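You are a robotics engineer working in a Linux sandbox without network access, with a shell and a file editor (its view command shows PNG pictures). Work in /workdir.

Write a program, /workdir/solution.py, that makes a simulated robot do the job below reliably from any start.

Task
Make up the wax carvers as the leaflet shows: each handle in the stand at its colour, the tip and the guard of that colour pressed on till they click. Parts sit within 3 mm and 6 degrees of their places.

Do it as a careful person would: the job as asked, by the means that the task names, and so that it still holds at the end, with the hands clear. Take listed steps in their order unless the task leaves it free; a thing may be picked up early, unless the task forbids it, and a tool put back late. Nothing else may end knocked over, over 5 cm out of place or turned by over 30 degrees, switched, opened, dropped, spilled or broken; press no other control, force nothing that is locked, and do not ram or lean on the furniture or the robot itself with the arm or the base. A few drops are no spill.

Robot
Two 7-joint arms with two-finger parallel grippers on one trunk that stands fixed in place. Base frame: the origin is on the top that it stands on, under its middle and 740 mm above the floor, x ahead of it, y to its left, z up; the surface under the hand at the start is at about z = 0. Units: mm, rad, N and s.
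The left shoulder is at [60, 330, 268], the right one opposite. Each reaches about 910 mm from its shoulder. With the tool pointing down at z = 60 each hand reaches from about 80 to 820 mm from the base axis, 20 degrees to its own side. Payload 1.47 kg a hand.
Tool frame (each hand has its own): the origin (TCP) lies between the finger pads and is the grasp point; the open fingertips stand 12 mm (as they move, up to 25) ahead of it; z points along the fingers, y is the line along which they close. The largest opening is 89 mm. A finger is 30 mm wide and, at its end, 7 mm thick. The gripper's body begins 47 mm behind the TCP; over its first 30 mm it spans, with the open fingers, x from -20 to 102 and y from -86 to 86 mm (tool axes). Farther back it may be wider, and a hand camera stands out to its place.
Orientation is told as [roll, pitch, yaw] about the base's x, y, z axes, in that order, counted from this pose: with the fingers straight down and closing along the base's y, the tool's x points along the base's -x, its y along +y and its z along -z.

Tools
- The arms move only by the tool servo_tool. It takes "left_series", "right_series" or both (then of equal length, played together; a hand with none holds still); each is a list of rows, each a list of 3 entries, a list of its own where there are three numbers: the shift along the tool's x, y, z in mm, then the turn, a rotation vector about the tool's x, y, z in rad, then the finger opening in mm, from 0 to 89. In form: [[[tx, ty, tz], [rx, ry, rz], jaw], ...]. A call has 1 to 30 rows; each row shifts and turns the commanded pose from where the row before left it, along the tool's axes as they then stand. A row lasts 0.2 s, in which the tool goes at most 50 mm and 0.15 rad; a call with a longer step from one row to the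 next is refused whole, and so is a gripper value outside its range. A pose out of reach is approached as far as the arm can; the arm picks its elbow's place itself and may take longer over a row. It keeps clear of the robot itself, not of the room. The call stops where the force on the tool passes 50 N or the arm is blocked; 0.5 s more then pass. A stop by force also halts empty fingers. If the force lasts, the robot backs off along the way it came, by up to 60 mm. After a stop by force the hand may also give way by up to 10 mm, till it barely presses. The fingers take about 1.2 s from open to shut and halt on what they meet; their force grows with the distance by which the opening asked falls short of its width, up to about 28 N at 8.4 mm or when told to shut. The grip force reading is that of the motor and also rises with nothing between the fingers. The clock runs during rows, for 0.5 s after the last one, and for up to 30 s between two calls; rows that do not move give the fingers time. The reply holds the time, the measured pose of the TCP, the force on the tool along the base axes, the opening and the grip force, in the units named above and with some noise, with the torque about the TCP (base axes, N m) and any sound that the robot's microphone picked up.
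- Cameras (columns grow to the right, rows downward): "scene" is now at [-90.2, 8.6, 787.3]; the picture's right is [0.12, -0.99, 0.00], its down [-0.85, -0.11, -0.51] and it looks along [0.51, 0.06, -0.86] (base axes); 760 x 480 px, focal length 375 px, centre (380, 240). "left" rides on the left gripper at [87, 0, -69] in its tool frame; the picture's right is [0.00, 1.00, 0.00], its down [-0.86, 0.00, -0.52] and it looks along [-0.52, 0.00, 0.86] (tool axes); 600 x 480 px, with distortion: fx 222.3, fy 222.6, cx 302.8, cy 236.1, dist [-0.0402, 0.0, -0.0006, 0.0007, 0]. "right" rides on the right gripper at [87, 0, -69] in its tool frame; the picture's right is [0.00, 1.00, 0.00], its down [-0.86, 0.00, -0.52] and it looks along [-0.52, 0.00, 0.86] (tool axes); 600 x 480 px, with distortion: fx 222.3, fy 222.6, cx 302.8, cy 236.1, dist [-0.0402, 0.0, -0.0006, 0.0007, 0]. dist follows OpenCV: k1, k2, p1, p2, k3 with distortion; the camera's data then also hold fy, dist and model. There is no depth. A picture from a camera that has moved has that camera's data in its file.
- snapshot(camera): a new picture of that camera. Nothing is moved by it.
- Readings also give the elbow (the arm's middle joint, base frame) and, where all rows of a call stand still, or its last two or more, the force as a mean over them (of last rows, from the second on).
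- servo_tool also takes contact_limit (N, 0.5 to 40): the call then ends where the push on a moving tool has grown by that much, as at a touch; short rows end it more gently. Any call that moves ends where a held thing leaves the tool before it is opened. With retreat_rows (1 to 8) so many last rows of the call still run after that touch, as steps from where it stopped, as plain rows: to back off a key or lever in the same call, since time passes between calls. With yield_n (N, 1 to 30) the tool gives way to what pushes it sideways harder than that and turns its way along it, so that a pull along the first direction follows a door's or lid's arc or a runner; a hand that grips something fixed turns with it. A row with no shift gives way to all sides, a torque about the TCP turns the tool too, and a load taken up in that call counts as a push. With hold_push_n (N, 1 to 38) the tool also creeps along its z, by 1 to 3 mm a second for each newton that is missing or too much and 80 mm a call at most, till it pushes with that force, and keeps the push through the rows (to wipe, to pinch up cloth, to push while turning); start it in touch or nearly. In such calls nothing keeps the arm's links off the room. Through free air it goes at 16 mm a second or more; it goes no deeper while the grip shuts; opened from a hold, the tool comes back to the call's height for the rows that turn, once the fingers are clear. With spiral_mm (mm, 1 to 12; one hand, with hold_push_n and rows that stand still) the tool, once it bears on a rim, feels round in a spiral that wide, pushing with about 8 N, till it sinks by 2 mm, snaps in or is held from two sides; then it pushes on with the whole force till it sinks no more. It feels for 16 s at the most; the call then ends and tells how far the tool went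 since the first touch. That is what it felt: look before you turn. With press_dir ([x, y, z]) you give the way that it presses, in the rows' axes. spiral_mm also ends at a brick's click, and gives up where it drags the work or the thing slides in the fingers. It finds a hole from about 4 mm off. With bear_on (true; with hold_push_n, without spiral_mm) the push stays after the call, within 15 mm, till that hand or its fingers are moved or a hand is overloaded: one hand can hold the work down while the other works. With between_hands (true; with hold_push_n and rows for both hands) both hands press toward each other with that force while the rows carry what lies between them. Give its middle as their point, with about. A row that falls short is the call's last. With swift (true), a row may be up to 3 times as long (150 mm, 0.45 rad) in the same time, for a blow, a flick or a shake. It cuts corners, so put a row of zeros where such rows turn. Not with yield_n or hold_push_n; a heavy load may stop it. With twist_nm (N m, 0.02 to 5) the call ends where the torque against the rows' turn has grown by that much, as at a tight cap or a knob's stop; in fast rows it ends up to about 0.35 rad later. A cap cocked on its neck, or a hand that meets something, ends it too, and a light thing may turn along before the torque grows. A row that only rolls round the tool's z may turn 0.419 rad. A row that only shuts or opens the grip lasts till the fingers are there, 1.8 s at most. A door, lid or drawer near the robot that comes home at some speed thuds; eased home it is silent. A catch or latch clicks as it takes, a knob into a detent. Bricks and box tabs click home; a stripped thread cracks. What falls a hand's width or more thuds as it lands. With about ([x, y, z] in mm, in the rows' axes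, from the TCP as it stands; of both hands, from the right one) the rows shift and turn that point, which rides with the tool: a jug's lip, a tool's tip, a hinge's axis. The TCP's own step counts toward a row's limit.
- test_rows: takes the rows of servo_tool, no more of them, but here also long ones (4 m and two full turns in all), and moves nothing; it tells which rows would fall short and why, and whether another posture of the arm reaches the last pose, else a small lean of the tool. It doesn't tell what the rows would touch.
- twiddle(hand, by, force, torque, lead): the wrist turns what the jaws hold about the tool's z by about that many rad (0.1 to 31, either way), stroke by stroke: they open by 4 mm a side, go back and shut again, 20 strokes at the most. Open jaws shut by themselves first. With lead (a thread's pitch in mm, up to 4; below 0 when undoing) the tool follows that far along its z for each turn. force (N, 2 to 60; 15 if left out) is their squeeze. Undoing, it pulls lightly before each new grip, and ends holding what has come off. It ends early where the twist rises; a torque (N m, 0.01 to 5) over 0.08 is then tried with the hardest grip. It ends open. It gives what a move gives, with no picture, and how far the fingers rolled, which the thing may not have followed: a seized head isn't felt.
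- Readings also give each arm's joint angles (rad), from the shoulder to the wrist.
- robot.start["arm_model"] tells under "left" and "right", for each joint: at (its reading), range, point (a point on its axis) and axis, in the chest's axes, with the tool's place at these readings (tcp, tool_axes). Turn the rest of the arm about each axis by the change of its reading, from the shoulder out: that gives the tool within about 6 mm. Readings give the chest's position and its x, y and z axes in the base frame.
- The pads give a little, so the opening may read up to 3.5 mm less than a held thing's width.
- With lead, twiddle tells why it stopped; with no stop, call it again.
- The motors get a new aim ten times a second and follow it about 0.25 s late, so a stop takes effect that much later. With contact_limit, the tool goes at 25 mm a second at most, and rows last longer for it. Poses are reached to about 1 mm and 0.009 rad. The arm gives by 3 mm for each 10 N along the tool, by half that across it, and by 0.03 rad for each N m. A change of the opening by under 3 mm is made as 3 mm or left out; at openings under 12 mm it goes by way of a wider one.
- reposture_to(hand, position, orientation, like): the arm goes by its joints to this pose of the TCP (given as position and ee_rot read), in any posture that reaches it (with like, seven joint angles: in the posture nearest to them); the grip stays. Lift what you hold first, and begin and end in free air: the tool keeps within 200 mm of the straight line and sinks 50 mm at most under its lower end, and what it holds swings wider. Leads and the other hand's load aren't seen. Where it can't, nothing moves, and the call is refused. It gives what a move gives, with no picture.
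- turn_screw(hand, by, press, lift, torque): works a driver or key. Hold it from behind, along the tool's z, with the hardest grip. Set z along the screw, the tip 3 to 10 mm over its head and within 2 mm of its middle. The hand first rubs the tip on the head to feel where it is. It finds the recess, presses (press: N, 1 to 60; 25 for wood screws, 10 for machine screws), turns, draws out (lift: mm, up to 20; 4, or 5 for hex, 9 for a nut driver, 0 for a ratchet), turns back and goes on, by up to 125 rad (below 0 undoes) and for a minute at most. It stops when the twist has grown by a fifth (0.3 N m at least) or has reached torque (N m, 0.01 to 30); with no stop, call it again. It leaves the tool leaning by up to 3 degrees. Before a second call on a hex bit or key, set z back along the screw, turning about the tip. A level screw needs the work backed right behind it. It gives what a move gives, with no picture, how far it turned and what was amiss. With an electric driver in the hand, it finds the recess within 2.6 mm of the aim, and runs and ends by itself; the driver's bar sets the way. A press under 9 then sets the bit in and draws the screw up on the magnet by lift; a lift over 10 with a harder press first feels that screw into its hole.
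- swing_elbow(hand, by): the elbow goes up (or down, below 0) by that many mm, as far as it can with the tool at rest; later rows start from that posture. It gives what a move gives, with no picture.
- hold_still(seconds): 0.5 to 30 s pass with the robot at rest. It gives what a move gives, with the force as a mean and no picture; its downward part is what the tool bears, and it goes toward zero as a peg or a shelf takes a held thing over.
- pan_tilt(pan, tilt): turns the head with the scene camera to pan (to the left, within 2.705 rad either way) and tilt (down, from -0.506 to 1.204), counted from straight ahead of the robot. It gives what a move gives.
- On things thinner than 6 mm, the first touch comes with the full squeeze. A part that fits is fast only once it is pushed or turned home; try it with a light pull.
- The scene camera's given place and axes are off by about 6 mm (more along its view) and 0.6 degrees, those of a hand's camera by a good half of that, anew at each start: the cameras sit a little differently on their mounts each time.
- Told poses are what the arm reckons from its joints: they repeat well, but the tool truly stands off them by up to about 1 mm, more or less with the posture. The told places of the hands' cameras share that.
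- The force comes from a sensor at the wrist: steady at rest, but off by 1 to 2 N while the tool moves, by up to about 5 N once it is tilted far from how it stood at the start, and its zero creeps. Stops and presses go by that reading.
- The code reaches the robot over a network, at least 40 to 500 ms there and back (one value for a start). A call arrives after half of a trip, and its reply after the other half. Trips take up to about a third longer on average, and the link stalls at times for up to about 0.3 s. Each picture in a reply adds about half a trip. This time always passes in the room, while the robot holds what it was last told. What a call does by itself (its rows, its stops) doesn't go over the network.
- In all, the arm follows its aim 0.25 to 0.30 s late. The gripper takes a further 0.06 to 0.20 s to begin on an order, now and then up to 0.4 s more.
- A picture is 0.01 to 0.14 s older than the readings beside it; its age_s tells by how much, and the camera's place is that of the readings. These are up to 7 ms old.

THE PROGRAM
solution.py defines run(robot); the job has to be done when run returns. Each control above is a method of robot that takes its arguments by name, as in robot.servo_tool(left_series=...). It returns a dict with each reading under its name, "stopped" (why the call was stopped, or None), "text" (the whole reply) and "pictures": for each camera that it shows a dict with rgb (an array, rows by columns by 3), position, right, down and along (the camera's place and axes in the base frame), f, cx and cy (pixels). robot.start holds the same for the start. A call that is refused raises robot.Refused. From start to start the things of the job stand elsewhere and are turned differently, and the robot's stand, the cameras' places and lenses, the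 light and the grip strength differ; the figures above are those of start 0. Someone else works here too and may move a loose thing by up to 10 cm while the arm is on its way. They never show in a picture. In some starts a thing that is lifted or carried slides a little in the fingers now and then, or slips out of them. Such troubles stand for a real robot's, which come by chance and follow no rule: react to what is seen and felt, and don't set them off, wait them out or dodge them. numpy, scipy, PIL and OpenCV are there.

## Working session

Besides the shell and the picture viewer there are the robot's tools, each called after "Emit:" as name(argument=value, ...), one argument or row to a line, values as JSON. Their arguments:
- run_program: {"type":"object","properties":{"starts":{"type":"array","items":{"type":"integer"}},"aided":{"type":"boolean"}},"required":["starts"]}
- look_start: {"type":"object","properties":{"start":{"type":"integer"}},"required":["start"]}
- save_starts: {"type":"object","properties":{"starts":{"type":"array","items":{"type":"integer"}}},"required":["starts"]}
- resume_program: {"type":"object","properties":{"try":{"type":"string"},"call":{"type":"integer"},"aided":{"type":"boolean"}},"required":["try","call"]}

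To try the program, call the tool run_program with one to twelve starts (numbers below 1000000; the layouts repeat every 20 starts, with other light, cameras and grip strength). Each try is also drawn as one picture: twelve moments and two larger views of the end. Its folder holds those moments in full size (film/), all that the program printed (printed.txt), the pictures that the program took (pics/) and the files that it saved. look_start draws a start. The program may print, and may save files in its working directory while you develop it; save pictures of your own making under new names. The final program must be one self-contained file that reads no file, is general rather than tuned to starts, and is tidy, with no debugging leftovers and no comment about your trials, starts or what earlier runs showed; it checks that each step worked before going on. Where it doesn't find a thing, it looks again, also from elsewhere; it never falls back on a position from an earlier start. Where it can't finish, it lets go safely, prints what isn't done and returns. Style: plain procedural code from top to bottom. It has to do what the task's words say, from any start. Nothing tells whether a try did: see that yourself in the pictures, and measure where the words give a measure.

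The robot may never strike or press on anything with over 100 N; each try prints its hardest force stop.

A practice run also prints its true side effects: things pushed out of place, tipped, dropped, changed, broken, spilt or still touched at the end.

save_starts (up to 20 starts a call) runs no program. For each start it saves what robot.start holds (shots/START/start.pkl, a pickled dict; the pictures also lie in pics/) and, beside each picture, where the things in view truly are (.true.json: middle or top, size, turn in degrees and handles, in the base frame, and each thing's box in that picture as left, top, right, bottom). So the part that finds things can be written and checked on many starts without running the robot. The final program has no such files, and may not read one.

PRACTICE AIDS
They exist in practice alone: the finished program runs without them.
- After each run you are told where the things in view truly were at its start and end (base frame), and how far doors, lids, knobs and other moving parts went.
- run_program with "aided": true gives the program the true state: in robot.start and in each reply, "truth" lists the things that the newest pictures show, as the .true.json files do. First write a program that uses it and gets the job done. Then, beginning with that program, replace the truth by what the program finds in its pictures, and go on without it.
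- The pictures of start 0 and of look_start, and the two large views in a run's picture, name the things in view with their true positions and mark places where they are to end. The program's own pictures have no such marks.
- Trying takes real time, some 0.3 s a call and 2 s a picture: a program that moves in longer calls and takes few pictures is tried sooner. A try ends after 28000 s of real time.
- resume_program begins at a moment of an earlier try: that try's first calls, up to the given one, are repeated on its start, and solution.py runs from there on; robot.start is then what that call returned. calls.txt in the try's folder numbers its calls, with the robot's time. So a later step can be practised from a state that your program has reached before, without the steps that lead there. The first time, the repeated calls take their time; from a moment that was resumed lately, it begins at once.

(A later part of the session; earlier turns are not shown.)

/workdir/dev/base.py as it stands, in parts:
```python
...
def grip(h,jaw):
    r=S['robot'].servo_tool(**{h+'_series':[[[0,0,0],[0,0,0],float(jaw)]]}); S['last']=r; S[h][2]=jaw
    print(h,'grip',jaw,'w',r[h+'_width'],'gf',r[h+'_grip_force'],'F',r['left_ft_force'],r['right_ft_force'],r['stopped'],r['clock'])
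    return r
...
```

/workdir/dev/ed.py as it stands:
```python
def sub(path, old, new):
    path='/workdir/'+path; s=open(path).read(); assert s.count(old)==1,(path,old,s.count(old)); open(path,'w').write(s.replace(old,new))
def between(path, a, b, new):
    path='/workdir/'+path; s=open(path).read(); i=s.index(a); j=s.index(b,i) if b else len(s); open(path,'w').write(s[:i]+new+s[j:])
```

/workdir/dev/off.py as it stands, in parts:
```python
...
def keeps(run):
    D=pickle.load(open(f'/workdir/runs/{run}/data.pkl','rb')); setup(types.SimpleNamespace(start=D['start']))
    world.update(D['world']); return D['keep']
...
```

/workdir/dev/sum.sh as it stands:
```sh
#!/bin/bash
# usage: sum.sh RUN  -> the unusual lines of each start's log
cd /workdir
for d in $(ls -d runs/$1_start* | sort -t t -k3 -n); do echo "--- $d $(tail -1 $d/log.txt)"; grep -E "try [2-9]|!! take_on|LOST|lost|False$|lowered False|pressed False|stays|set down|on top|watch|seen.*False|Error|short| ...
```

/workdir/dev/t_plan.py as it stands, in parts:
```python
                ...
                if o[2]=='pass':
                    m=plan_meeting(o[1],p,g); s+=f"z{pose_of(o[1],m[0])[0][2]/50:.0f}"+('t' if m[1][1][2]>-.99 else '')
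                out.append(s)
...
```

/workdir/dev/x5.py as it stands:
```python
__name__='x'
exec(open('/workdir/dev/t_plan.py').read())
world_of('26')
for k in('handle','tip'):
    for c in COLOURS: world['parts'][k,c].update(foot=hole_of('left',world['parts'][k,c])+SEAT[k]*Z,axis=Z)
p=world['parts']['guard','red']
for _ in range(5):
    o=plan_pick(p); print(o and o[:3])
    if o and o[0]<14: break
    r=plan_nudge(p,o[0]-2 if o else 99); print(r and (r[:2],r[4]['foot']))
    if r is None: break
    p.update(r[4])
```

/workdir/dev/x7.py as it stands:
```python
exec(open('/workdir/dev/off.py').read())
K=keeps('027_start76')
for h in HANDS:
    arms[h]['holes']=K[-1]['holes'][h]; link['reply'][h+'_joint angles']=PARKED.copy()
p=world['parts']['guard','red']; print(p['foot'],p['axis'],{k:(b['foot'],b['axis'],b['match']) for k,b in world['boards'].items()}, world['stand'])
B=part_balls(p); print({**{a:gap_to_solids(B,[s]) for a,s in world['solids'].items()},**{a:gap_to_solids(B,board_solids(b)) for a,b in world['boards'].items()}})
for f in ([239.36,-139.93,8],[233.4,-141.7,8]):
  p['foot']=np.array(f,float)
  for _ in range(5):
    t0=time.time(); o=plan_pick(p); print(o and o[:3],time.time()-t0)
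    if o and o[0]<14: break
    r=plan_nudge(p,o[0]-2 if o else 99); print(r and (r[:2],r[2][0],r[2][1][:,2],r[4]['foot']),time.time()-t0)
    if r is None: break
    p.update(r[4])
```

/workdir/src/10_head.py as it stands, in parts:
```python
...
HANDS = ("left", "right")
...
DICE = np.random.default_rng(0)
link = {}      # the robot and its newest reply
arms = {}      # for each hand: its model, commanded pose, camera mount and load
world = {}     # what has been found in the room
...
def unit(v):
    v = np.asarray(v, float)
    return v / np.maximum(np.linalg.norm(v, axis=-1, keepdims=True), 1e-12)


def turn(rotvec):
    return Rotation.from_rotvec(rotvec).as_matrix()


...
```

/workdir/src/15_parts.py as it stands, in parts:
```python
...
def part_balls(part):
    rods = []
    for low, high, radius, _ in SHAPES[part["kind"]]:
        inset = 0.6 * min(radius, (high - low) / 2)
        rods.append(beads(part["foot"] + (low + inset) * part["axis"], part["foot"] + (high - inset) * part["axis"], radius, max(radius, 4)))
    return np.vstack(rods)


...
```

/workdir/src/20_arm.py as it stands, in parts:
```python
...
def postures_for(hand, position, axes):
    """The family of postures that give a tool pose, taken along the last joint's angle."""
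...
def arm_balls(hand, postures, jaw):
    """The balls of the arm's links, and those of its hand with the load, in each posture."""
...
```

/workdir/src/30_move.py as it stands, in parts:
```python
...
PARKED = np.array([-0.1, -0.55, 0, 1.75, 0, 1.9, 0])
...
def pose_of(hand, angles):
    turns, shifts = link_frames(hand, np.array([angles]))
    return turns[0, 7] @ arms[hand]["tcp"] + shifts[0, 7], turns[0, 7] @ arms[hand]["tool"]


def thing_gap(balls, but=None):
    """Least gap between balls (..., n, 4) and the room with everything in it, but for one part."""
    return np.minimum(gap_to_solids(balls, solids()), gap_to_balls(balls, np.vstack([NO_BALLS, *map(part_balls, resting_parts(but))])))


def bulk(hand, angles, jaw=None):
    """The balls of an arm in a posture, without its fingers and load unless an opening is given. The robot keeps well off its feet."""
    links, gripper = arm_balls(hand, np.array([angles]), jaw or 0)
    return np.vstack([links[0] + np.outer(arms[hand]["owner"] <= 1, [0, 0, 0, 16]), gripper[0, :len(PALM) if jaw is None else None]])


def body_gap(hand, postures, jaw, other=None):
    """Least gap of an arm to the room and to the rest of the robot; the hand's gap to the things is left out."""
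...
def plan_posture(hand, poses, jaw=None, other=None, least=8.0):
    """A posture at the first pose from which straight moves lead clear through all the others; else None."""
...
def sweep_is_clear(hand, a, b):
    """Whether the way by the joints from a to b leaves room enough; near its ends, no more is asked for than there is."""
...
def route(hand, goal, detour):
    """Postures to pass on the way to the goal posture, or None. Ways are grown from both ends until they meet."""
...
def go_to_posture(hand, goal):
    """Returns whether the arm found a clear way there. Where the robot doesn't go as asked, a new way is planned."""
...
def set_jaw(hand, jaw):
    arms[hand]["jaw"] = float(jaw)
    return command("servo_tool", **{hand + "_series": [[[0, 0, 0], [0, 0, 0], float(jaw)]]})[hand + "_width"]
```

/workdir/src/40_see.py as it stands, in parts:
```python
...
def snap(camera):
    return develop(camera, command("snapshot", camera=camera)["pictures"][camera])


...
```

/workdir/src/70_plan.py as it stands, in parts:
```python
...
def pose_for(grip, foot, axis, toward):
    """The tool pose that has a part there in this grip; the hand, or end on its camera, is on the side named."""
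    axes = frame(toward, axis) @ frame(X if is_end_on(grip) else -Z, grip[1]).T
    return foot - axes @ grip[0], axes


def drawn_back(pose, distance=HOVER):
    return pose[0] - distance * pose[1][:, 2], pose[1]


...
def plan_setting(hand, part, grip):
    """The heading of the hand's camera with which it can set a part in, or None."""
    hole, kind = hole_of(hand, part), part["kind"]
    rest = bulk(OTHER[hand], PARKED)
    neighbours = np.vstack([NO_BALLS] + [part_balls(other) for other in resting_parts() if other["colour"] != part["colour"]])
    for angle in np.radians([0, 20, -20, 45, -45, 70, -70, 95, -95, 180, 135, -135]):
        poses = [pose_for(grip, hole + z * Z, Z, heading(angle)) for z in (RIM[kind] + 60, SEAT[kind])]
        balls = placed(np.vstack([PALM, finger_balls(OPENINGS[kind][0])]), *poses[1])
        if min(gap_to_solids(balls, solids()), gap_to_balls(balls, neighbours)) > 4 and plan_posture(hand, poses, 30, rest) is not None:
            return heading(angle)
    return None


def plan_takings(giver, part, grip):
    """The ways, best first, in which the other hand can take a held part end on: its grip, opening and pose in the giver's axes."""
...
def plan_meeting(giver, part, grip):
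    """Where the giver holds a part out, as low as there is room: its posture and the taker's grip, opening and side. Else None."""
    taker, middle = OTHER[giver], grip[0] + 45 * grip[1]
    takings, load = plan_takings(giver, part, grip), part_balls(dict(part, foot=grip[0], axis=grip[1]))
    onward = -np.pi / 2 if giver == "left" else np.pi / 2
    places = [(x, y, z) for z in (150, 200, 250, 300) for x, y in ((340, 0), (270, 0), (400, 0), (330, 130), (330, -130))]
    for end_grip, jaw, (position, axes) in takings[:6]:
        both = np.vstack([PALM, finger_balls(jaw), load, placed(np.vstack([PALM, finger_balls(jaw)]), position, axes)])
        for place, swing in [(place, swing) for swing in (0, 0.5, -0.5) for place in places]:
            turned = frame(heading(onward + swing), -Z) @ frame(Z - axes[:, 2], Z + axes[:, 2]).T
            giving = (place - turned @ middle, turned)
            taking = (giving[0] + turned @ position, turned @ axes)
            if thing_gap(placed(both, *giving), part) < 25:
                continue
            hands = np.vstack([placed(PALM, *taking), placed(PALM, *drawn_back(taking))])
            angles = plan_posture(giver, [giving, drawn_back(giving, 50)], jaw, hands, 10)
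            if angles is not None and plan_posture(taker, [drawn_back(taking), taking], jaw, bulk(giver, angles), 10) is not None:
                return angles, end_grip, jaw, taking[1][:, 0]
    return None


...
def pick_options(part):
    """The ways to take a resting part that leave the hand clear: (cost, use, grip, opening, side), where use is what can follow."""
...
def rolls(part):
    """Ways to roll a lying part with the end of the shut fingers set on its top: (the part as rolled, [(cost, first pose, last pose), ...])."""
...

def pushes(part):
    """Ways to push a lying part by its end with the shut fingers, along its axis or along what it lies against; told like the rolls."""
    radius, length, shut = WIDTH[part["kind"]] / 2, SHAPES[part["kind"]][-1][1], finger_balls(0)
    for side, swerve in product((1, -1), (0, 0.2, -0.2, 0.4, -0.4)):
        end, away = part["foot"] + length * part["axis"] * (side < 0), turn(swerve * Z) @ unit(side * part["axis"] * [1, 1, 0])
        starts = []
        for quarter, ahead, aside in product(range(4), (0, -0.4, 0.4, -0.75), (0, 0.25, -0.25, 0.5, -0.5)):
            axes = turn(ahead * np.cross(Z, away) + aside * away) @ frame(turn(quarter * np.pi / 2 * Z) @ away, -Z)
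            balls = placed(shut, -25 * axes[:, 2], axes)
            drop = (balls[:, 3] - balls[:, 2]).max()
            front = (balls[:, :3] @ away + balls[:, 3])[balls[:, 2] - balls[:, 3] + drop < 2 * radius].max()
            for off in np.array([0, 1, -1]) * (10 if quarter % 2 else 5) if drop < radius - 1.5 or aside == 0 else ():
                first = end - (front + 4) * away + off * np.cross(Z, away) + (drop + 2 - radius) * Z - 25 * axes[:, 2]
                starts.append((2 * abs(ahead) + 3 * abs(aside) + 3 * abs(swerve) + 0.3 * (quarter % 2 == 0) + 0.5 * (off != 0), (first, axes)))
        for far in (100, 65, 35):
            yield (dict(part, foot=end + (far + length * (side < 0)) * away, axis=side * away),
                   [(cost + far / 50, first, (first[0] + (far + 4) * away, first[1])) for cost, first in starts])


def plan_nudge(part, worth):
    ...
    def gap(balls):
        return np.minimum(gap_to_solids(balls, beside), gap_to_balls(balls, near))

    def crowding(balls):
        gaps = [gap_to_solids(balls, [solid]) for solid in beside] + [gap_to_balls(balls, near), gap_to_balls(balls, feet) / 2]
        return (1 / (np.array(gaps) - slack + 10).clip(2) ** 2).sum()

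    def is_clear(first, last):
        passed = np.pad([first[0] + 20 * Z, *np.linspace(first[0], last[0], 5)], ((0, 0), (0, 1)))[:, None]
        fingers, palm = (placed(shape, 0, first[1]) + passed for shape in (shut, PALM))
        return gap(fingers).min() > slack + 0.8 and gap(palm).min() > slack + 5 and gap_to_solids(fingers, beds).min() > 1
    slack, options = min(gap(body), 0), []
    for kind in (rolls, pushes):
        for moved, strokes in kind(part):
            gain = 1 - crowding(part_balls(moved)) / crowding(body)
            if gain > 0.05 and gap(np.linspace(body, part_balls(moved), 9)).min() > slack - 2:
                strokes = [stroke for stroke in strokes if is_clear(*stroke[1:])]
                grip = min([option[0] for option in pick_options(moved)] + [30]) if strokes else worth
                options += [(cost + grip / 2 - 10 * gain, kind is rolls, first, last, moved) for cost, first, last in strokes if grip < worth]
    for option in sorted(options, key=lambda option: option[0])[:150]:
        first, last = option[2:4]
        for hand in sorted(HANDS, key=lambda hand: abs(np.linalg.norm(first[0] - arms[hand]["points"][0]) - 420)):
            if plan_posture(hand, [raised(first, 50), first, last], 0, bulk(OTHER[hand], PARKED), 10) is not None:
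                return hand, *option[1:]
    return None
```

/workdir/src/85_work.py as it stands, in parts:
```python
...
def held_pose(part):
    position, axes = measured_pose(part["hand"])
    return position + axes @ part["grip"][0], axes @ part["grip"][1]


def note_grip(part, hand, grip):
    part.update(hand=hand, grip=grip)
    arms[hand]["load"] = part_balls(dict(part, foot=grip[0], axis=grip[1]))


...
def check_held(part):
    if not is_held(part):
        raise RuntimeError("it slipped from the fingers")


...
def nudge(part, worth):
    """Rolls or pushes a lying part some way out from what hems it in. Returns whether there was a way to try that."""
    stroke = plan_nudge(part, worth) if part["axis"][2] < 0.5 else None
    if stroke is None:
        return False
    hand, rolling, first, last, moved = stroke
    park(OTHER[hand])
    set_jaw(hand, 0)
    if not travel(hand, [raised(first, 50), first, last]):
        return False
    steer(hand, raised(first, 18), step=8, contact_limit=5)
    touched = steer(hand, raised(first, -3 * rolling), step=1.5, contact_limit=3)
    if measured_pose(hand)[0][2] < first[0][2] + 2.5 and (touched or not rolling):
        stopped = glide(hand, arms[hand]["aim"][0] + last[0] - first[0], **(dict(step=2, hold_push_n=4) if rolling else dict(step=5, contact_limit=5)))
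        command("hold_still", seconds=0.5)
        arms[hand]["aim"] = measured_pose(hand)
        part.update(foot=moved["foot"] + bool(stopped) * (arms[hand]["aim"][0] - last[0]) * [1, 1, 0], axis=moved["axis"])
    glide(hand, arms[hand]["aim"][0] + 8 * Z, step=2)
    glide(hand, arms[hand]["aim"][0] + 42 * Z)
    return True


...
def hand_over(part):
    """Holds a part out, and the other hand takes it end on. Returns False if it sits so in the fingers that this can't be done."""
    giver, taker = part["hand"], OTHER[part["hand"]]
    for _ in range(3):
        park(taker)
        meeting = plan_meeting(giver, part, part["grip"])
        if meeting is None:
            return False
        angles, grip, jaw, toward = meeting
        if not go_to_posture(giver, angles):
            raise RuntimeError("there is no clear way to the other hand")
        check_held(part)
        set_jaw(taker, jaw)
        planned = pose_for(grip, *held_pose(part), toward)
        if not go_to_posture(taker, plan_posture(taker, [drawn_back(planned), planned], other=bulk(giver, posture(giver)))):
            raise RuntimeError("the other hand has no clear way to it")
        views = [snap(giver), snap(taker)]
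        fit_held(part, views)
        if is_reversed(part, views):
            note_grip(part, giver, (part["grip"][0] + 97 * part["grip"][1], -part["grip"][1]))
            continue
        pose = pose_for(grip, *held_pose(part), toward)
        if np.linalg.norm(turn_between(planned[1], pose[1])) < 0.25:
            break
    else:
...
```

Emit:
run_program(
  starts=[76,66,78,79],
)

```text
start 76: the program ran to its end; ended at 1340 s after 720 calls; force stops 0; side effects: none; picture: runs/028_start76/film.png
truly, at the start (base frame, mm): needle carver handle middle [282.0, 191.0, 23.0], turned -57.0 degrees; spoon carver handle middle [224.0, 282.0, 23.0], turned -57.0 degrees; ball carver handle middle [302.0, 161.0, 23.0], turned -57.0 degrees; hook carver handle middle [243.0, 252.0, 23.0], turned -57.0 degrees; loop carver handle middle [263.0, 222.0, 23.0], turned -57.0 degrees; needle tip middle [194.0, -362.0, 36.0], turned -87.0 degrees; tip guard middle [266.0, -86.0, 8.0], turned 96.0 degrees; spoon tip middle [198.0, -442.0, 36.0], turned -87.0 degrees; tip guard middle [361.0, -383.0, 8.0], turned 84.0 degrees; ball tip middle [190.0, -282.0, 34.0], turned -87.0 degrees; tip guard middle [240.0, -173.0, 8.0], turned -168.0 degrees; hook tip middle [196.0, -402.0, 36.0], turned -87.0 degrees; tip guard middle [265.0, -279.0, 44.0], turned -103.0 degrees; loop tip middle [192.0, -322.0, 36.0], turned -87.0 degrees; tip guard middle [350.0, -141.0, 8.0], turned 8.0 degrees; carver set leaflet middle [493.0, -50.0, 133.0], turned -93.0 degrees
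truly, at the end (base frame, mm): needle carver handle middle [195.0, 46.0, 59.0], turned -11.0 degrees; spoon carver handle middle [195.0, -2.0, 59.0], turned 9.0 degrees; ball carver handle middle [195.0, -50.0, 59.0], turned 10.0 degrees; hook carver handle middle [195.0, -98.0, 59.0], turned 11.0 degrees; loop carver handle middle [195.0, -146.0, 59.0], turned -3.0 degrees; needle tip middle [195.0, 46.0, 123.0], turned -27.0 degrees; tip guard middle [195.0, 46.0, 125.0], turned 158.0 degrees; spoon tip middle [195.0, -2.0, 123.0], turned -43.0 degrees; tip guard middle [195.0, -2.0, 125.0], turned 89.0 degrees; ball tip middle [195.0, -50.0, 122.0], turned 18.0 degrees; tip guard middle [195.0, -50.0, 125.0], turned -159.0 degrees; hook tip middle [195.0, -98.0, 123.0], turned -13.0 degrees; tip guard middle [195.0, -98.0, 125.0], turned -118.0 degrees; loop tip middle [195.0, -146.0, 123.0], turned -57.0 degrees; tip guard middle [195.0, -146.0, 125.0], turned 20.0 degrees
setback with the red guard: there is no room to take it
setback with the red guard: it slipped from the fingers
all five carvers are made up

start 66: the program ran to its end; ended at 1191 s after 665 calls; force stops 0; side effects: none; picture: runs/028_start66/film.png
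truly, at the start (base frame, mm): needle carver handle middle [205.0, 221.0, 23.0], turned -113.0 degrees; spoon carver handle middle [248.0, 320.0, 23.0], turned -113.0 degrees; ball carver handle middle [191.0, 188.0, 23.0], turned -113.0 degrees; hook carver handle middle [234.0, 288.0, 23.0], turned -113.0 degrees; loop carver handle middle [219.0, 254.0, 23.0], turned -113.0 degrees; needle tip middle [159.0, -284.0, 36.0], turned -92.0 degrees; tip guard middle [307.0, -190.0, 8.0], turned 111.0 degrees; spoon tip middle [156.0, -364.0, 36.0], turned -92.0 degrees; tip guard middle [344.0, -307.0, 8.0], turned 33.0 degrees; ball tip middle [161.0, -204.0, 34.0], turned -92.0 degrees; tip guard middle [186.0, -318.0, 8.0], turned -3.0 degrees; hook tip middle [157.0, -324.0, 36.0], turned -92.0 degrees; tip guard middle [286.0, -396.0, 8.0], turned -23.0 degrees; loop tip middle [160.0, -244.0, 36.0], turned -92.0 degrees; tip guard middle [279.0, -109.0, 8.0], turned -159.0 degrees; carver set leaflet middle [462.0, -9.0, 133.0], turned -93.0 degrees
truly, at the end (base frame, mm): needle carver handle middle [145.0, 96.0, 59.0], turned 12.0 degrees; spoon carver handle middle [145.0, 48.0, 59.0], turned 8.0 degrees; ball carver handle middle [145.0, 0.0, 59.0], turned -174.0 degrees; hook carver handle middle [145.0, -48.0, 59.0], turned 11.0 degrees; loop carver handle middle [145.0, -96.0, 59.0], turned 11.0 degrees; needle tip middle [145.0, 96.0, 123.0], turned -137.0 degrees; tip guard middle [145.0, 96.0, 125.0], turned -89.0 degrees; spoon tip middle [145.0, 48.0, 124.0], turned -92.0 degrees; tip guard middle [145.0, 48.0, 125.0], turned -89.0 degrees; ball tip middle [145.0, 0.0, 121.0], turned -167.0 degrees; tip guard middle [145.0, 0.0, 125.0],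 turned -158.0 degrees; hook tip middle [145.0, -48.0, 124.0], turned -93.0 degrees; tip guard middle [145.0, -48.0, 125.0], turned 68.0 degrees; loop tip middle [145.0, -96.0, 123.0], turned -136.0 degrees; tip guard middle [145.0, -96.0, 125.0], turned -90.0 degrees
setback with the red guard: the other hand has no clear way to it
setback with the red guard: the other hand has no clear way to it
all five carvers are made up

start 78: the program ran to its end; ended at 1157 s after 617 calls; force stops 0; side effects: none; picture: runs/028_start78/film.png
truly, at the start (base frame, mm): needle carver handle middle [307.0, 325.0, 23.0], turned -87.0 degrees; spoon carver handle middle [302.0, 433.0, 23.0], turned -87.0 degrees; ball carver handle middle [309.0, 289.0, 23.0], turned -87.0 degrees; hook carver handle middle [304.0, 398.0, 23.0], turned -87.0 degrees; loop carver handle middle [306.0, 361.0, 23.0], turned -87.0 degrees; tip guard middle [349.0, -107.0, 8.0], turned -64.0 degrees; spoon tip middle [166.0, -213.0, 36.0], turned -64.0 degrees; tip guard middle [311.0, -327.0, 14.0], turned -34.0 degrees; tip guard middle [237.0, -237.0, 8.0], turned -171.0 degrees; hook tip middle [148.0, -177.0, 36.0], turned -64.0 degrees; tip guard middle [227.0, -362.0, 8.0], turned 177.0 degrees; tip guard middle [289.0, -92.0, 8.0], turned 150.0 degrees; carver set leaflet middle [501.0, 34.0, 133.0], turned -89.0 degrees; handle rest middle [300.0, 361.0, 11.0], turned -87.0 degrees; guard board middle [276.0, -267.0, 14.0], turned -97.0 degrees; tip block middle [131.0, -141.0, 10.0], turned -64.0 degrees
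truly, at the end (base frame, mm): needle carver handle middle [195.0, 146.0, 59.0], turned 11.0 degrees; spoon carver handle middle [195.0, 98.0, 59.0], turned 11.0 degrees; ball carver handle middle [195.0, 50.0, 59.0], turned 14.0 degrees; hook carver handle middle [195.0, 2.0, 59.0], turned -10.0 degrees; loop carver handle middle [195.0, -46.0, 59.0], turned 12.0 degrees; tip guard middle [195.0, 146.0, 125.0], turned 91.0 degrees; spoon tip middle [194.0, 98.0, 123.0], turned 14.0 degrees; tip guard middle [195.0, 98.0, 125.0], turned -88.0 degrees; ball tip middle [195.0, 50.0, 121.0], turned -52.0 degrees; tip guard middle [195.0, 50.0, 125.0], turned 164.0 degrees; hook tip middle [195.0, 2.0, 123.0], turned 101.0 degrees; tip guard middle [195.0, 2.0, 125.0], turned -23.0 degrees; loop tip middle [195.0, -46.0, 124.0], turned 55.0 degrees; tip guard middle [195.0, -46.0, 125.0], turned 68.0 degrees
all five carvers are made up

start 79: the program ran to its end; ended at 983 s after 557 calls; force stops 0; side effects: none; picture: runs/028_start79/film.png
truly, at the start (base frame, mm): needle carver handle middle [378.0, 209.0, 23.0], turned -102.0 degrees; spoon carver handle middle [400.0, 314.0, 23.0], turned -102.0 degrees; ball carver handle middle [371.0, 173.0, 23.0], turned -102.0 degrees; hook carver handle middle [393.0, 280.0, 23.0], turned -102.0 degrees; loop carver handle middle [386.0, 244.0, 23.0], turned -102.0 degrees; needle tip middle [188.0, -353.0, 36.0], turned -102.0 degrees; tip guard middle [474.0, -226.0, 8.0], turned -101.0 degrees; spoon tip middle [171.0, -431.0, 36.0], turned -102.0 degrees; tip guard middle [317.0, -382.0, 44.0], turned -70.0 degrees; ball tip middle [205.0, -275.0, 34.0], turned -102.0 degrees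; tip guard middle [303.0, -345.0, 44.0], turned -70.0 degrees; hook tip middle [180.0, -392.0, 36.0], turned -102.0 degrees; tip guard middle [394.0, -438.0, 8.0], turned -158.0 degrees; loop tip middle [197.0, -314.0, 36.0], turned -102.0 degrees; tip guard middle [469.0, -271.0, 8.0], turned -145.0 degrees; mould frame middle [270.0, -735.0, 5.0], turned -90.0 degrees
truly, at the end (base frame, mm): needle carver handle middle [295.0, 46.0, 59.0], turned 11.0 degrees; spoon carver handle middle [295.0, -2.0, 59.0], turned 11.0 degrees; ball carver handle middle [295.0, -50.0, 59.0], turned 2.0 degrees; hook carver handle middle [295.0, -98.0, 59.0], turned -11.0 degrees; loop carver handle middle [295.0, -146.0, 59.0], turned -11.0 degrees; needle tip middle [295.0, 46.0, 124.0], turned -57.0 degrees; tip guard middle [295.0, 46.0, 125.0], turned 89.0 degrees; spoon tip middle [295.0, -1.0, 123.0], turned -44.0 degrees; tip guard middle [295.0, -2.0, 125.0], turned -70.0 degrees; ball tip middle [295.0, -50.0, 121.0], turned -13.0 degrees; tip guard middle [295.0, -50.0, 125.0], turned -11.0 degrees; hook tip middle [295.0, -98.0, 123.0], turned -14.0 degrees; tip guard middle [295.0, -98.0, 125.0], turned 68.0 degrees; loop tip middle [295.0, -146.0, 123.0], turned -56.0 degrees; tip guard middle [296.0, -146.0, 125.0], turned -90.0 degrees
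all five carvers are made up
```

```bash
cd /workdir && dev/sum.sh 028 200 30; grep -A70 "== the red guard try 1" runs/028_start76/log.txt | cut -c1-220; echo; grep -A50 "== the red guard try 1" runs/028_start66/log.txt | cut -c1-220; grep -B2 -A8 nudging runs/028_start7[89]/log.txt | cut -c1-220
```

```text
--- runs/028_start66 [1190] cpu 131.00586178400002
[648]    DEVIATED right [0.08, -1.63, -0.23, 2.62, -0.46, 1.78, 0.66] -> [-0.37, -1.54, -0.2, 2.65, -0.25, 1.62, 0.3]
[1092]   !! take_on the other hand has no clear way to it
[1094] == the red guard try 2 right
[1096]   !! take_on the other hand has no clear way to it
[1098] == the red guard try 3 right
[1112]  set down [298.3   5.8   8.1]
[1112] == the red guard try 4 right
--- runs/028_start76 [1340] cpu 144.605694186
[900]  set down [301.6  -5.2   7.6]
[900] == the brown guard try 2 right
[1003]   !! take_on there is no room to take it
[1010] == the red guard try 2 None
[1181]  set down [295.7  10.7   7.6]
[1181] == the red guard try 3 left
[1214]     servo right {} [ 328.1 -356.8  498.3] F [ 1.  -0.2  0. ] w 32.0 stopped in row 1 (left hand): the held thing left the tool
[1219]   !! take_on it slipped from the fingers
[1224]  LOST ['the red guard']
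[1252] == the red guard try 4 left
--- runs/028_start78 [1157] cpu 101.20982675900001
[324]  lowered False foot [-5.5 -1.4 39.7] click False
[334]  watch left True [49.4 73.9 36.6]
[500]    DEVIATED left [1.55, -0.02, 0.0, 2.24, -0.18, 1.11, -0.63] -> [1.23, -0.02, 0.32, 2.24, -0.18, 1.11, -0.64]
[1020]  LOST ['the red guard']
[1076]  set down [ 349.4 -266.5    7.7]
[1076] == the red guard try 2 right
--- runs/028_start79 [982] cpu 85.626037034
[964] == the red guard try 1 right
[973]  refresh [ 232.9 -141.8    8. ] [0.21, -0.98, 0.0] 0.54 
[973]  nudging [ 232.9 -141.8    8. ] 22.61755975723208
[992]     servo right {'contact_limit': 5} [ 240.5 -209.7   29.7] F [1.  0.1 0. ] w 0.0 stopped in row 4 (right hand): contact
[997]  nudged True [ 258.6 -135.8    8. ]
[1003]  refresh [ 243.3 -130.4   12.3] [0.02, -0.99, -0.13] 0.55 
[1003]  nudging [ 243.3 -130.4   12.3] inf
[1003]  nudged False [ 243.3 -130.4   12.3]
[1003]   !! pick_up there is no room to take it
[1003]   !! take_on there is no room to take it
[1010] == the red guard try 2 None
[1018]  refresh [ 239.9 -131.2    8. ] [0.16, -0.99, 0.0] 0.56 
[1018]  nudging [ 239.9 -131.2    8. ] inf
[1036]     servo right {'contact_limit': 5} [ 246.5 -187.6   29.9] F [ 1.3  0.  -0.5] w 0.0 stopped in row 6 (right hand): contact
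[1040]  nudged True [ 268.7 -115.1    8. ]
[1045]  refresh [ 245.  -108.9    8. ] [0.19, -0.98, 0.0] 0.6 
[1045]  nudging [ 245.  -108.9    8. ] inf
[1061]     servo right {'contact_limit': 5} [ 251.5 -184.7   29.8] F [ 1.2  0.1 -0.2] w 0.0 stopped in row 2 (right hand): contact
[1065]  nudged True [ 270.7 -111.1    8. ]
[1070]  refresh [ 247.  -104.4    8. ] [0.13, -0.99, 0.0] 0.53 
[1070]  nudging [ 247.  -104.4    8. ] inf
[1086]     servo right {'contact_limit': 5} [ 248.7 -179.    29.9] F [ 0.9 -0.2  0. ] w 0.0 stopped in row 3 (right hand): contact
[1090]  nudged True [ 272.5 -106.7    8. ]
[1096]  refresh [ 245.2 -103.9    8. ] [0.21, -0.98, 0.0] 0.65 
[1096]  nudging [ 245.2 -103.9    8. ] inf
[1112]     servo right {'contact_limit': 5} [ 255.  -168.4   29.7] F [0.8 0.2 0. ] w 0.0 stopped in row 5 (right hand): contact
[1117]  nudged True [273.1 -94.6   8. ]
[1122]  refresh [244.7 -91.    8. ] [0.24, -0.97, 0.0] 0.61 
[1122]  nudging [244.7 -91.    8. ] inf
[1138]     servo right {'contact_limit': 5} [ 255.2 -159.5   29.6] F [ 1.2 -0.1 -0.1] w 0.0 stopped in row 4 (right hand): contact
[1142]  nudged True [270.8 -85.2   8. ]
[1150]  refresh [249.5 -81.5   8. ] [0.22, -0.98, 0.0] 0.61 
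[1170]  picked right move foot [25.   0.  47.2] pitch -55.0 w 14.8
[1178]     servo right {'contact_limit': 3} [302.6 -36.4  31.9] F [-0.6 -0.7  0.7] w 14.8 stopped in row 8 (right hand): contact
[1181]  set down [295.7  10.7   7.6]
[1181] == the red guard try 3 left
[1194]  refresh [295.7  11.6   8. ] [0.13, -0.99, 0.0] 0.65 
[1210]  picked left pass foot [-12.    0.   18.1] pitch 90.0 w 14.8
[1214]     servo right {} [ 328.1 -356.8  498.3] F [ 1.  -0.2  0. ] w 32.0 stopped in row 1 (left hand): the held thing left the tool
[1219]   !! fit_held it slipped from the fingers
[1219]   !! hand_over it slipped from the fingers
[1219]   !! take_on it slipped from the fingers
[1224]  LOST ['the red guard']
[1252] == the red guard try 4 left
[1264]  refresh [398.5 227.4   8. ] [0.05, -1.0, 0.0] 0.63 
[1279]  picked left pass foot [-12.    0.   18.9] pitch 90.0 w 14.8
[1288]  held left foot [-12.    0.   18.9] pitch 90.0 -> foot [-11.9   0.2  18.9] pitch 90.0 0.59 
[1298]  handed True [339.6  -7.4 156.8]
[1307]  slide right True [1.5, 0.0, 0.61] foot [-0.2  0.  53.8] pitch 0.4 
[1317]  lowered True foot [-0.2 -0.5 96. ] click False
[1321]  pressed True [(147.2, 1), (147.0, 5), (146.1, 8), (146.2, 0)]
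[1324]  set in True
[1334]  seen the red guard True [0.55]
[1334]  seen the brown guard True [0.55]
[1334]  seen the yellow guard True [0.45]
[1334]  seen the blue guard True [0.53]
[1334]  seen the purple guard True [0.57]
[1340] cpu 144.605694186

[956] == the red guard try 1 left
[969]  refresh [ 186.2 -350.3    8. ] [0.03, 1.0, 0.0] 0.6 
[969]  nudging [ 186.2 -350.3    8. ] 13.025725977090715
[998]  nudged True [ 204.6 -384.     8. ]
[1013]  refresh [ 185.5 -379.8    8. ] [0.07, 1.0, 0.0] 0.61 
[1013]  nudging [ 185.5 -379.8    8. ] 13.106097922709216
[1047]  nudged True [ 178.7 -479.5    8. ]
[1069]  refresh [ 179.  -475.7    8. ] [0.06, 1.0, 0.0] 0.6 
[1085]  picked right pass foot [17.3  0.  18.1] pitch -110.0 w 14.8
[1092]   !! hand_over the other hand has no clear way to it
[1092]   !! take_on the other hand has no clear way to it
[1094] == the red guard try 2 right
[1096]   !! hand_over the other hand has no clear way to it
[1096]   !! take_on the other hand has no clear way to it
[1098] == the red guard try 3 right
[1109]     servo right {'contact_limit': 3} [292.4  -2.5  30.9] F [-0.2  0.1  0.3] w 14.8 stopped in row 8 (right hand): contact
[1112]  set down [298.3   5.8   8.1]
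[1112] == the red guard try 4 right
[1117]  refresh [297.5   4.4   8. ] [-0.57, -0.82, 0.0] 0.59 
[1131]  picked right pass foot [12.   0.  18.8] pitch -90.0 w 14.8
[1144]  held right foot [12.   0.  18.8] pitch -90.0 -> foot [11.6  0.5 18.2] pitch -90.2 0.55 
[1153]  handed True [339.5   7.7 158.2]
[1159]  slide left True [1.5, 0.0, 0.52] foot [ 0.3  0.  54.4] pitch -0.1 
[1168]  lowered True foot [-0.4 -0.4 95.9] click False
[1172]  pressed True [(150.2, 3), (149.9, 9), (149.1, 13), (149.1, 0)]
[1176]  set in True
[1185]  seen the red guard True [0.52]
[1185]  seen the brown guard True [0.57]
[1185]  seen the yellow guard True [0.44]
[1185]  seen the blue guard True [0.55]
[1185]  seen the purple guard True [0.55]
[1190] cpu 131.00586178400002
```

```bash
cd /workdir && grep -B14 -A10 "lowered False" runs/028_start78/log.txt | cut -c1-220; grep -B3 -A10 "LOST" runs/028_start78/log.txt | cut -c1-220; head -1 runs/028_start78/log.txt; grep -n "10[89][0-9]\.[0-9]" runs/028_start66/calls.txt | cut -c1-330 | tail -22
```

```text
[235]  slide right True [-2.5, 0.0, 0.58] foot [-1.1  0.  89.6] pitch 0.1 
[243]  lowered True foot [ 0.5  0.  12.2] click False
[247]  socket [ 2.7 -0.   0. ]
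[247]  set in True
[247] == the yellow handle try 1 left
[258]  refresh [257.6 357.   23. ] [1.0, 0.06, 0.0] 0.55 
[273]  picked left pass foot [-43.    0.   14.9] pitch 90.0 w 12.7
[284]  held left foot [-43.    0.   14.9] pitch 90.0 -> foot [-44.1  -0.3  16.8] pitch 88.0 0.51 
[284]  socket None
[284]  socket [-0.9 -0.4 -0.4]
[294]  handed True [339.4 -28.3 179.9]
[300]  slide right True [-1.0, 0.0, 0.59] foot [-1.   0.  88.3] pitch 0.1 
[306]     servo right {'contact_limit': 5} [197.1 -46.8 130.6] F [-0.3 -0.3  1. ] w 12.7 stopped in row 8 (right hand): contact
[324]     servo right {'hold_push_n': 10, 'spiral_mm': 5} [192.3 -48.1 128. ] F [-1.2 -1.2  6.6] w 12.7 the right tool went since the first touch: [-5.3, -2.0, -2.6]
[324]  lowered False foot [-5.5 -1.4 39.7] click False
[334]  watch left True [49.4 73.9 36.6]
[334]  held right foot [-1.   0.  88.3] pitch 0.1 -> foot [ 6.2  0.9 83.2] pitch -5.6 0.47 
[340]     servo right {'contact_limit': 5} [198.9 -45.5 128.1] F [-0.3 -0.5  0.7] w 12.7 stopped in row 7 (right hand): contact
[349]     servo right {'hold_push_n': 10, 'spiral_mm': 5} [197.  -46.6  94. ] F [-0.4 -0.6  1.2] w 12.7 the right tool went since the first touch: [-2.2, -1.5, -34.3] | stopped in row 5 (right hand): it sank and bears ag
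[349]  lowered True foot [-2.2 -0.2 10.6] click False
[352]  socket [-1.8 -0.2  0. ]
[355]  set in True
[355] == the blue handle try 1 left
[364]  refresh [255.4 392.1  23. ] [1.0, 0.06, 0.0] 0.57 
[378]  picked left pass foot [-43.    0.   14.6] pitch 90.0 w 12.7
[1012]  lowered True foot [ 0.7 -0.3 96.2] click False
[1016]  pressed True [(152.1, 3), (151.9, 8), (150.9, 10), (151.1, 1)]
[1020]  set in True
[1020]  LOST ['the red guard']
[1028] == the red guard try 1 left
[1039]  refresh [ 242.7 -268.1    8. ] [-0.18, 0.98, 0.0] 0.58 
[1062]  picked right move foot [-56.    0.   18.7] pitch 90.0 w 15.6
[1073]     servo right {'contact_limit': 3} [ 404.  -254.4   26.5] F [0.2 0.4 1. ] w 15.2 stopped in row 9 (right hand): contact
[1076]  set down [ 349.4 -266.5    7.7]
[1076] == the red guard try 2 right
[1086]  refresh [ 348.8 -267.3    8. ] [0.97, 0.23, 0.0] 0.68 
[1101]  picked right pass foot [-12.    0.   18.8] pitch 90.0 w 15.2
[1110]  held right foot [-12.    0.   18.8] pitch 90.0 -> foot [-12.2   0.7  17.8] pitch 90.3 0.58 
[1120]  handed True [340.4   7.5 157.9]
[80] surveyed [194.5  49.5  44. ] {'guard board': 0.26, 'tip block': 0.24, 'handle rest': 0.16} [0.41, 0.39, 0.43, 0.48, 0.43, 0.52, 0.53, 0.48, 0.48, 0.43, 0.54, 0.41, 0.46, 0.51, 0.52]
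599:599 1081.0 s servo_tool
600:600 1082.6 s servo_tool
601:601 1084.1 s servo_tool
602:602 1085.3 s servo_tool
603:603 1087.7 s reposture_to
604:604 1089.8 s reposture_to
605:605 1091.0 s reposture_to
606:606 1092.0 s servo_tool
607:607 1093.8 s hold_still
608:608 1094.9 s reposture_to
609:609 1095.9 s servo_tool
610:610 1097.7 s hold_still
611:611 1099.3 s reposture_to
```

```bash
cd /workdir && cat > dev/x8.py <<'E'
exec(open('/workdir/dev/off.py').read())
K=keeps('028_start66')
for h in HANDS:
    arms[h]['holes']=K[-1]['holes'][h]; link['reply'][h+'_joint angles']=PARKED.copy()
p=world['parts']['guard','red']; a=np.radians(-110); grip=(np.array([17.3,0,18.1]),np.array([np.sin(a),0,-np.cos(a)]))
note_grip(p,'right',grip); arms['right']['jaw']=0; 
m=plan_meeting('right',p,grip); print(m)
angles,g,jaw,toward=m; link['reply']['right_joint angles']=angles; arms['left']['jaw']=jaw
P,A=pose_of('right',angles); planned=pose_for(g,P+A@grip[0],A@grip[1],toward); print(P,planned)
goal=plan_posture('left',[drawn_back(planned),planned],other=bulk('right',angles)); print(goal)
print(body_gap('left',goal[None],jaw),thing_gap(arm_balls('left',goal[None],jaw)[1]),sweep_is_clear('left',goal,goal),sweep_is_clear('left',PARKED,goal))
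for i in range(4):
    t0=time.time(); print(route('left',goal,False),time.time()-t0)
E
python3 dev/x8.py
```

```text
(array([ 0.61, -0.21, -0.13,  2.73,  1.52,  0.79,  0.8 ]), (array([ 0.,  0., 56.]), array([ 0.,  0., -1.])), 32, array([-1.,  0.,  0.]))
[339.52 -41.78 148.28] (array([339.54,   9.  , 155.8 ]), array([[-1.  ,  0.  , -0.  ],
       [ 0.  ,  0.57, -0.82],
       [ 0.  , -0.82, -0.57]]))
[-0.31 -0.49  0.62  2.74  1.46  1.18  2.51]
[36.67] [66.2] True True
[array([-0.31, -0.49,  0.62,  2.74,  1.46,  1.18,  2.51])] 0.025259017944335938
[array([-0.31, -0.49,  0.62,  2.74,  1.46,  1.18,  2.51])] 0.029295682907104492
[array([-0.31, -0.49,  0.62,  2.74,  1.46,  1.18,  2.51])] 0.027337312698364258
[array([-0.31, -0.49,  0.62,  2.74,  1.46,  1.18,  2.51])] 0.025167226791381836
```

```bash
cd /workdir && cat >> dev/x8.py <<'E'
n=0
for i in range(30):
    a2=angles+DICE.normal(0,0.003,7); link['reply']['right_joint angles']=a2
    P,A=pose_of('right',a2); planned=pose_for(g,P+A@grip[0],A@grip[1],toward)
    goal=plan_posture('left',[drawn_back(planned),planned],other=bulk('right',a2)); n+=goal is None
print('fails',n,len(postures_for('left',*planned)))
E
python3 dev/x8.py | tail -1; tail -c 600 runs/028_start66/pics/6*_right.json | head -30
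```

```text
fails 20 13
==> runs/028_start66/pics/647_right.json <==
{"position": [273.0, -464.9, 138.8], "right": [-0.0362, -0.9994, -0.0005], "down": [-0.7015, 0.0251, 0.7122], "along": [-0.7118, 0.0261, -0.702], "f": 222.3, "cx": 302.8, "cy": 236.1, "fy": 222.6, "dist": [-0.0402, 0.0, -0.0006, 0.0007, 0], "model": "radial", "age_s": 0.034}
==> runs/028_start66/pics/650_right.json <==
{"position": [172.7, -594.0, 131.5], "right": [-0.9982, 0.0595, -0.0003], "down": [0.0371, 0.6254, 0.7794], "along": [0.0465, 0.778, -0.6265], "f": 222.3, "cx": 302.8, "cy": 236.1, "fy": 222.6, "dist": [-0.0402, 0.0, -0.0006, 0.0007, 0], "model": "radial", "age_s": 0.05}
==> runs/028_start66/pics/673_right.json <==
{"position": [270.3, 83.4, 138.6], "right": [0.9827, 0.1849, 0.0008], "down": [0.129, -0.6882, 0.714], "along": [0.1325, -0.7015, -0.7002], "f": 222.3, "cx": 302.8, "cy": 236.1, "fy": 222.6, "dist": [-0.0402, 0.0, -0.0006, 0.0007, 0], "model": "radial", "age_s": 0.032}
==> runs/028_start66/pics/675_right.json <==
{"position": [345.6, 1.3, 157.6], "right": [0.1526, -0.9883, -0.0017], "down": [-0.8454, -0.1314, 0.5176], "along": [-0.5118, -0.0775, -0.8557], "f": 222.3, "cx": 302.8, "cy": 236.1, "fy": 222.6, "dist": [-0.0402, 0.0, -0.0006, 0.0007, 0], "model": "radial", "age_s": 0.025}
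==> runs/028_start66/pics/679_right.json <==
{"position": [339.1, 64.8, 166.7], "right": [0.8187, -0.5742, -0.0033], "down": [-0.4901, -0.7017, 0.5171], "along": [-0.2992, -0.4217, -0.8559], "f": 222.3, "cx": 302.8, "cy": 236.1, "fy": 222.6, "dist": [-0.0402, 0.0, -0.0006, 0.0007, 0], "model": "radial", "age_s": 0.055}
==> runs/028_start66/pics/692_right.json <==
{"position": [340.8, -146.5, 128.3], "right": [-1.0, -0.0001, -0.001], "down": [-0.001, 0.2393, 0.971], "along": [0.0001, 0.971, -0.2393], "f": 222.3, "cx": 302.8, "cy": 236.1, "fy": 222.6, "dist": [-0.0402, 0.0, -0.0006, 0.0007, 0], "model": "radial", "age_s": 0.052}
```

```bash
cd /workdir && python3 - <<'E'
exec(open('/workdir/dev/ed.py').read())
between('src/70_plan.py','            if angles is not None and plan_posture(taker','    return None\n\n\ndef surroundings','''            waiting = None if angles is None else plan_posture(taker, [drawn_back(taking), taking], jaw, bulk(giver, angles), 10)
            if waiting is not None:
                return angles, waiting, end_grip, jaw, taking[1][:, 0]
''')
sub('src/70_plan.py',"""as low as there is room: its posture and the taker's grip, opening and side. Else None.""","""as low as there is room: both arms' postures and the taker's grip, opening and side. Else None.""")
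between('src/85_work.py','        angles, grip, jaw, toward = meeting','        views = [snap(giver), snap(taker)]','''        giving, waiting, grip, jaw, toward = meeting
        if not go_to_posture(giver, giving):
            return False
        check_held(part)
        set_jaw(taker, jaw)
        planned = pose_for(grip, *held_pose(part), toward)
        if not go_to_posture(taker, waiting):
            return False
''')
sub('src/85_work.py','Returns False if it sits so in the fingers that this can\'t be done.','Returns False if there is no way to do that from this grip.')
sub('src/85_work.py','dict(step=5, contact_limit=5)))','dict(step=5, contact_limit=8)))')
sub('src/70_plan.py','def pushes(part):','def pushes(part, is_free):')
between('src/70_plan.py','''    for side, swerve in product((1, -1), (0, 0.2, -0.2, 0.4, -0.4)):''','''        starts = []''','''    for side, swerve in product((1, -1), (0, 0.2, -0.2, 0.4, -0.4)):
        if swerve and is_free(dict(part, foot=part["foot"] + side * 35 * part["axis"])):
            continue
        end, away = part["foot"] + length * part["axis"] * (side < 0), turn(swerve * Z) @ unit(side * part["axis"] * [1, 1, 0])
''')
sub('src/70_plan.py','along its axis or along what it lies against; told like the rolls.','along its axis or along what bars that way; told like the rolls.')
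sub('src/70_plan.py','''    def is_clear(first, last):''','''    def is_free(moved):
        return gap(np.linspace(body, part_balls(moved), 9)).min() > slack - 2

    def is_clear(first, last):''')
between('src/70_plan.py','    for kind in (rolls, pushes):','    for option in sorted(options, key=lambda option: option[0])[:150]','''    for rolling, moves in ((True, rolls(part)), (False, pushes(part, is_free))):
        for moved, strokes in moves:
            gain = 1 - crowding(part_balls(moved)) / crowding(body)
            if gain > 0.05 and is_free(moved):
                strokes = [stroke for stroke in strokes if is_clear(*stroke[1:])]
                grip = min([option[0] for option in pick_options(moved)] + [30]) if strokes else worth
                options += [(cost + grip / 2 - 10 * gain, rolling, first, last, moved) for cost, first, last in strokes if grip < worth]
''')
sub('dev/t_plan.py',"('t' if m[1][1][2]>-.99","('t' if m[2][1][2]>-.99")
E
python3 dev/x7.py | tail -n +3; python3 dev/x5.py | grep -v "^ "; dev/build.sh dev/drop.py
```

```text
None 0.654987096786499
(('left', False), array([ 239.1 , -219.29,   26.67]), array([ 0.07,  0.38, -0.92]), array([276.51, -75.76,   8.  ])) 5.005126714706421
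(np.float64(2.1590248620532253), 'right', 'pass') 0.6835770606994629
None 0.5205729007720947
(('right', False), array([ 234.39, -223.31,   29.18]), array([-0.24,  0.05, -0.97]), array([252.04, -43.45,   8.  ])) 6.489560842514038
(np.float64(13.891200904531335), 'right', 'move') 0.5102627277374268
None
(('right', True), array([ 192.63, -350.37,    7.16]))
(np.float64(14.95491588778179), 'left', 'move')
(('right', False), array([ 186.43, -450.18,    7.16]))
(np.float64(2.413093348552173), 'right', 'pass')
2031 solution.py
```

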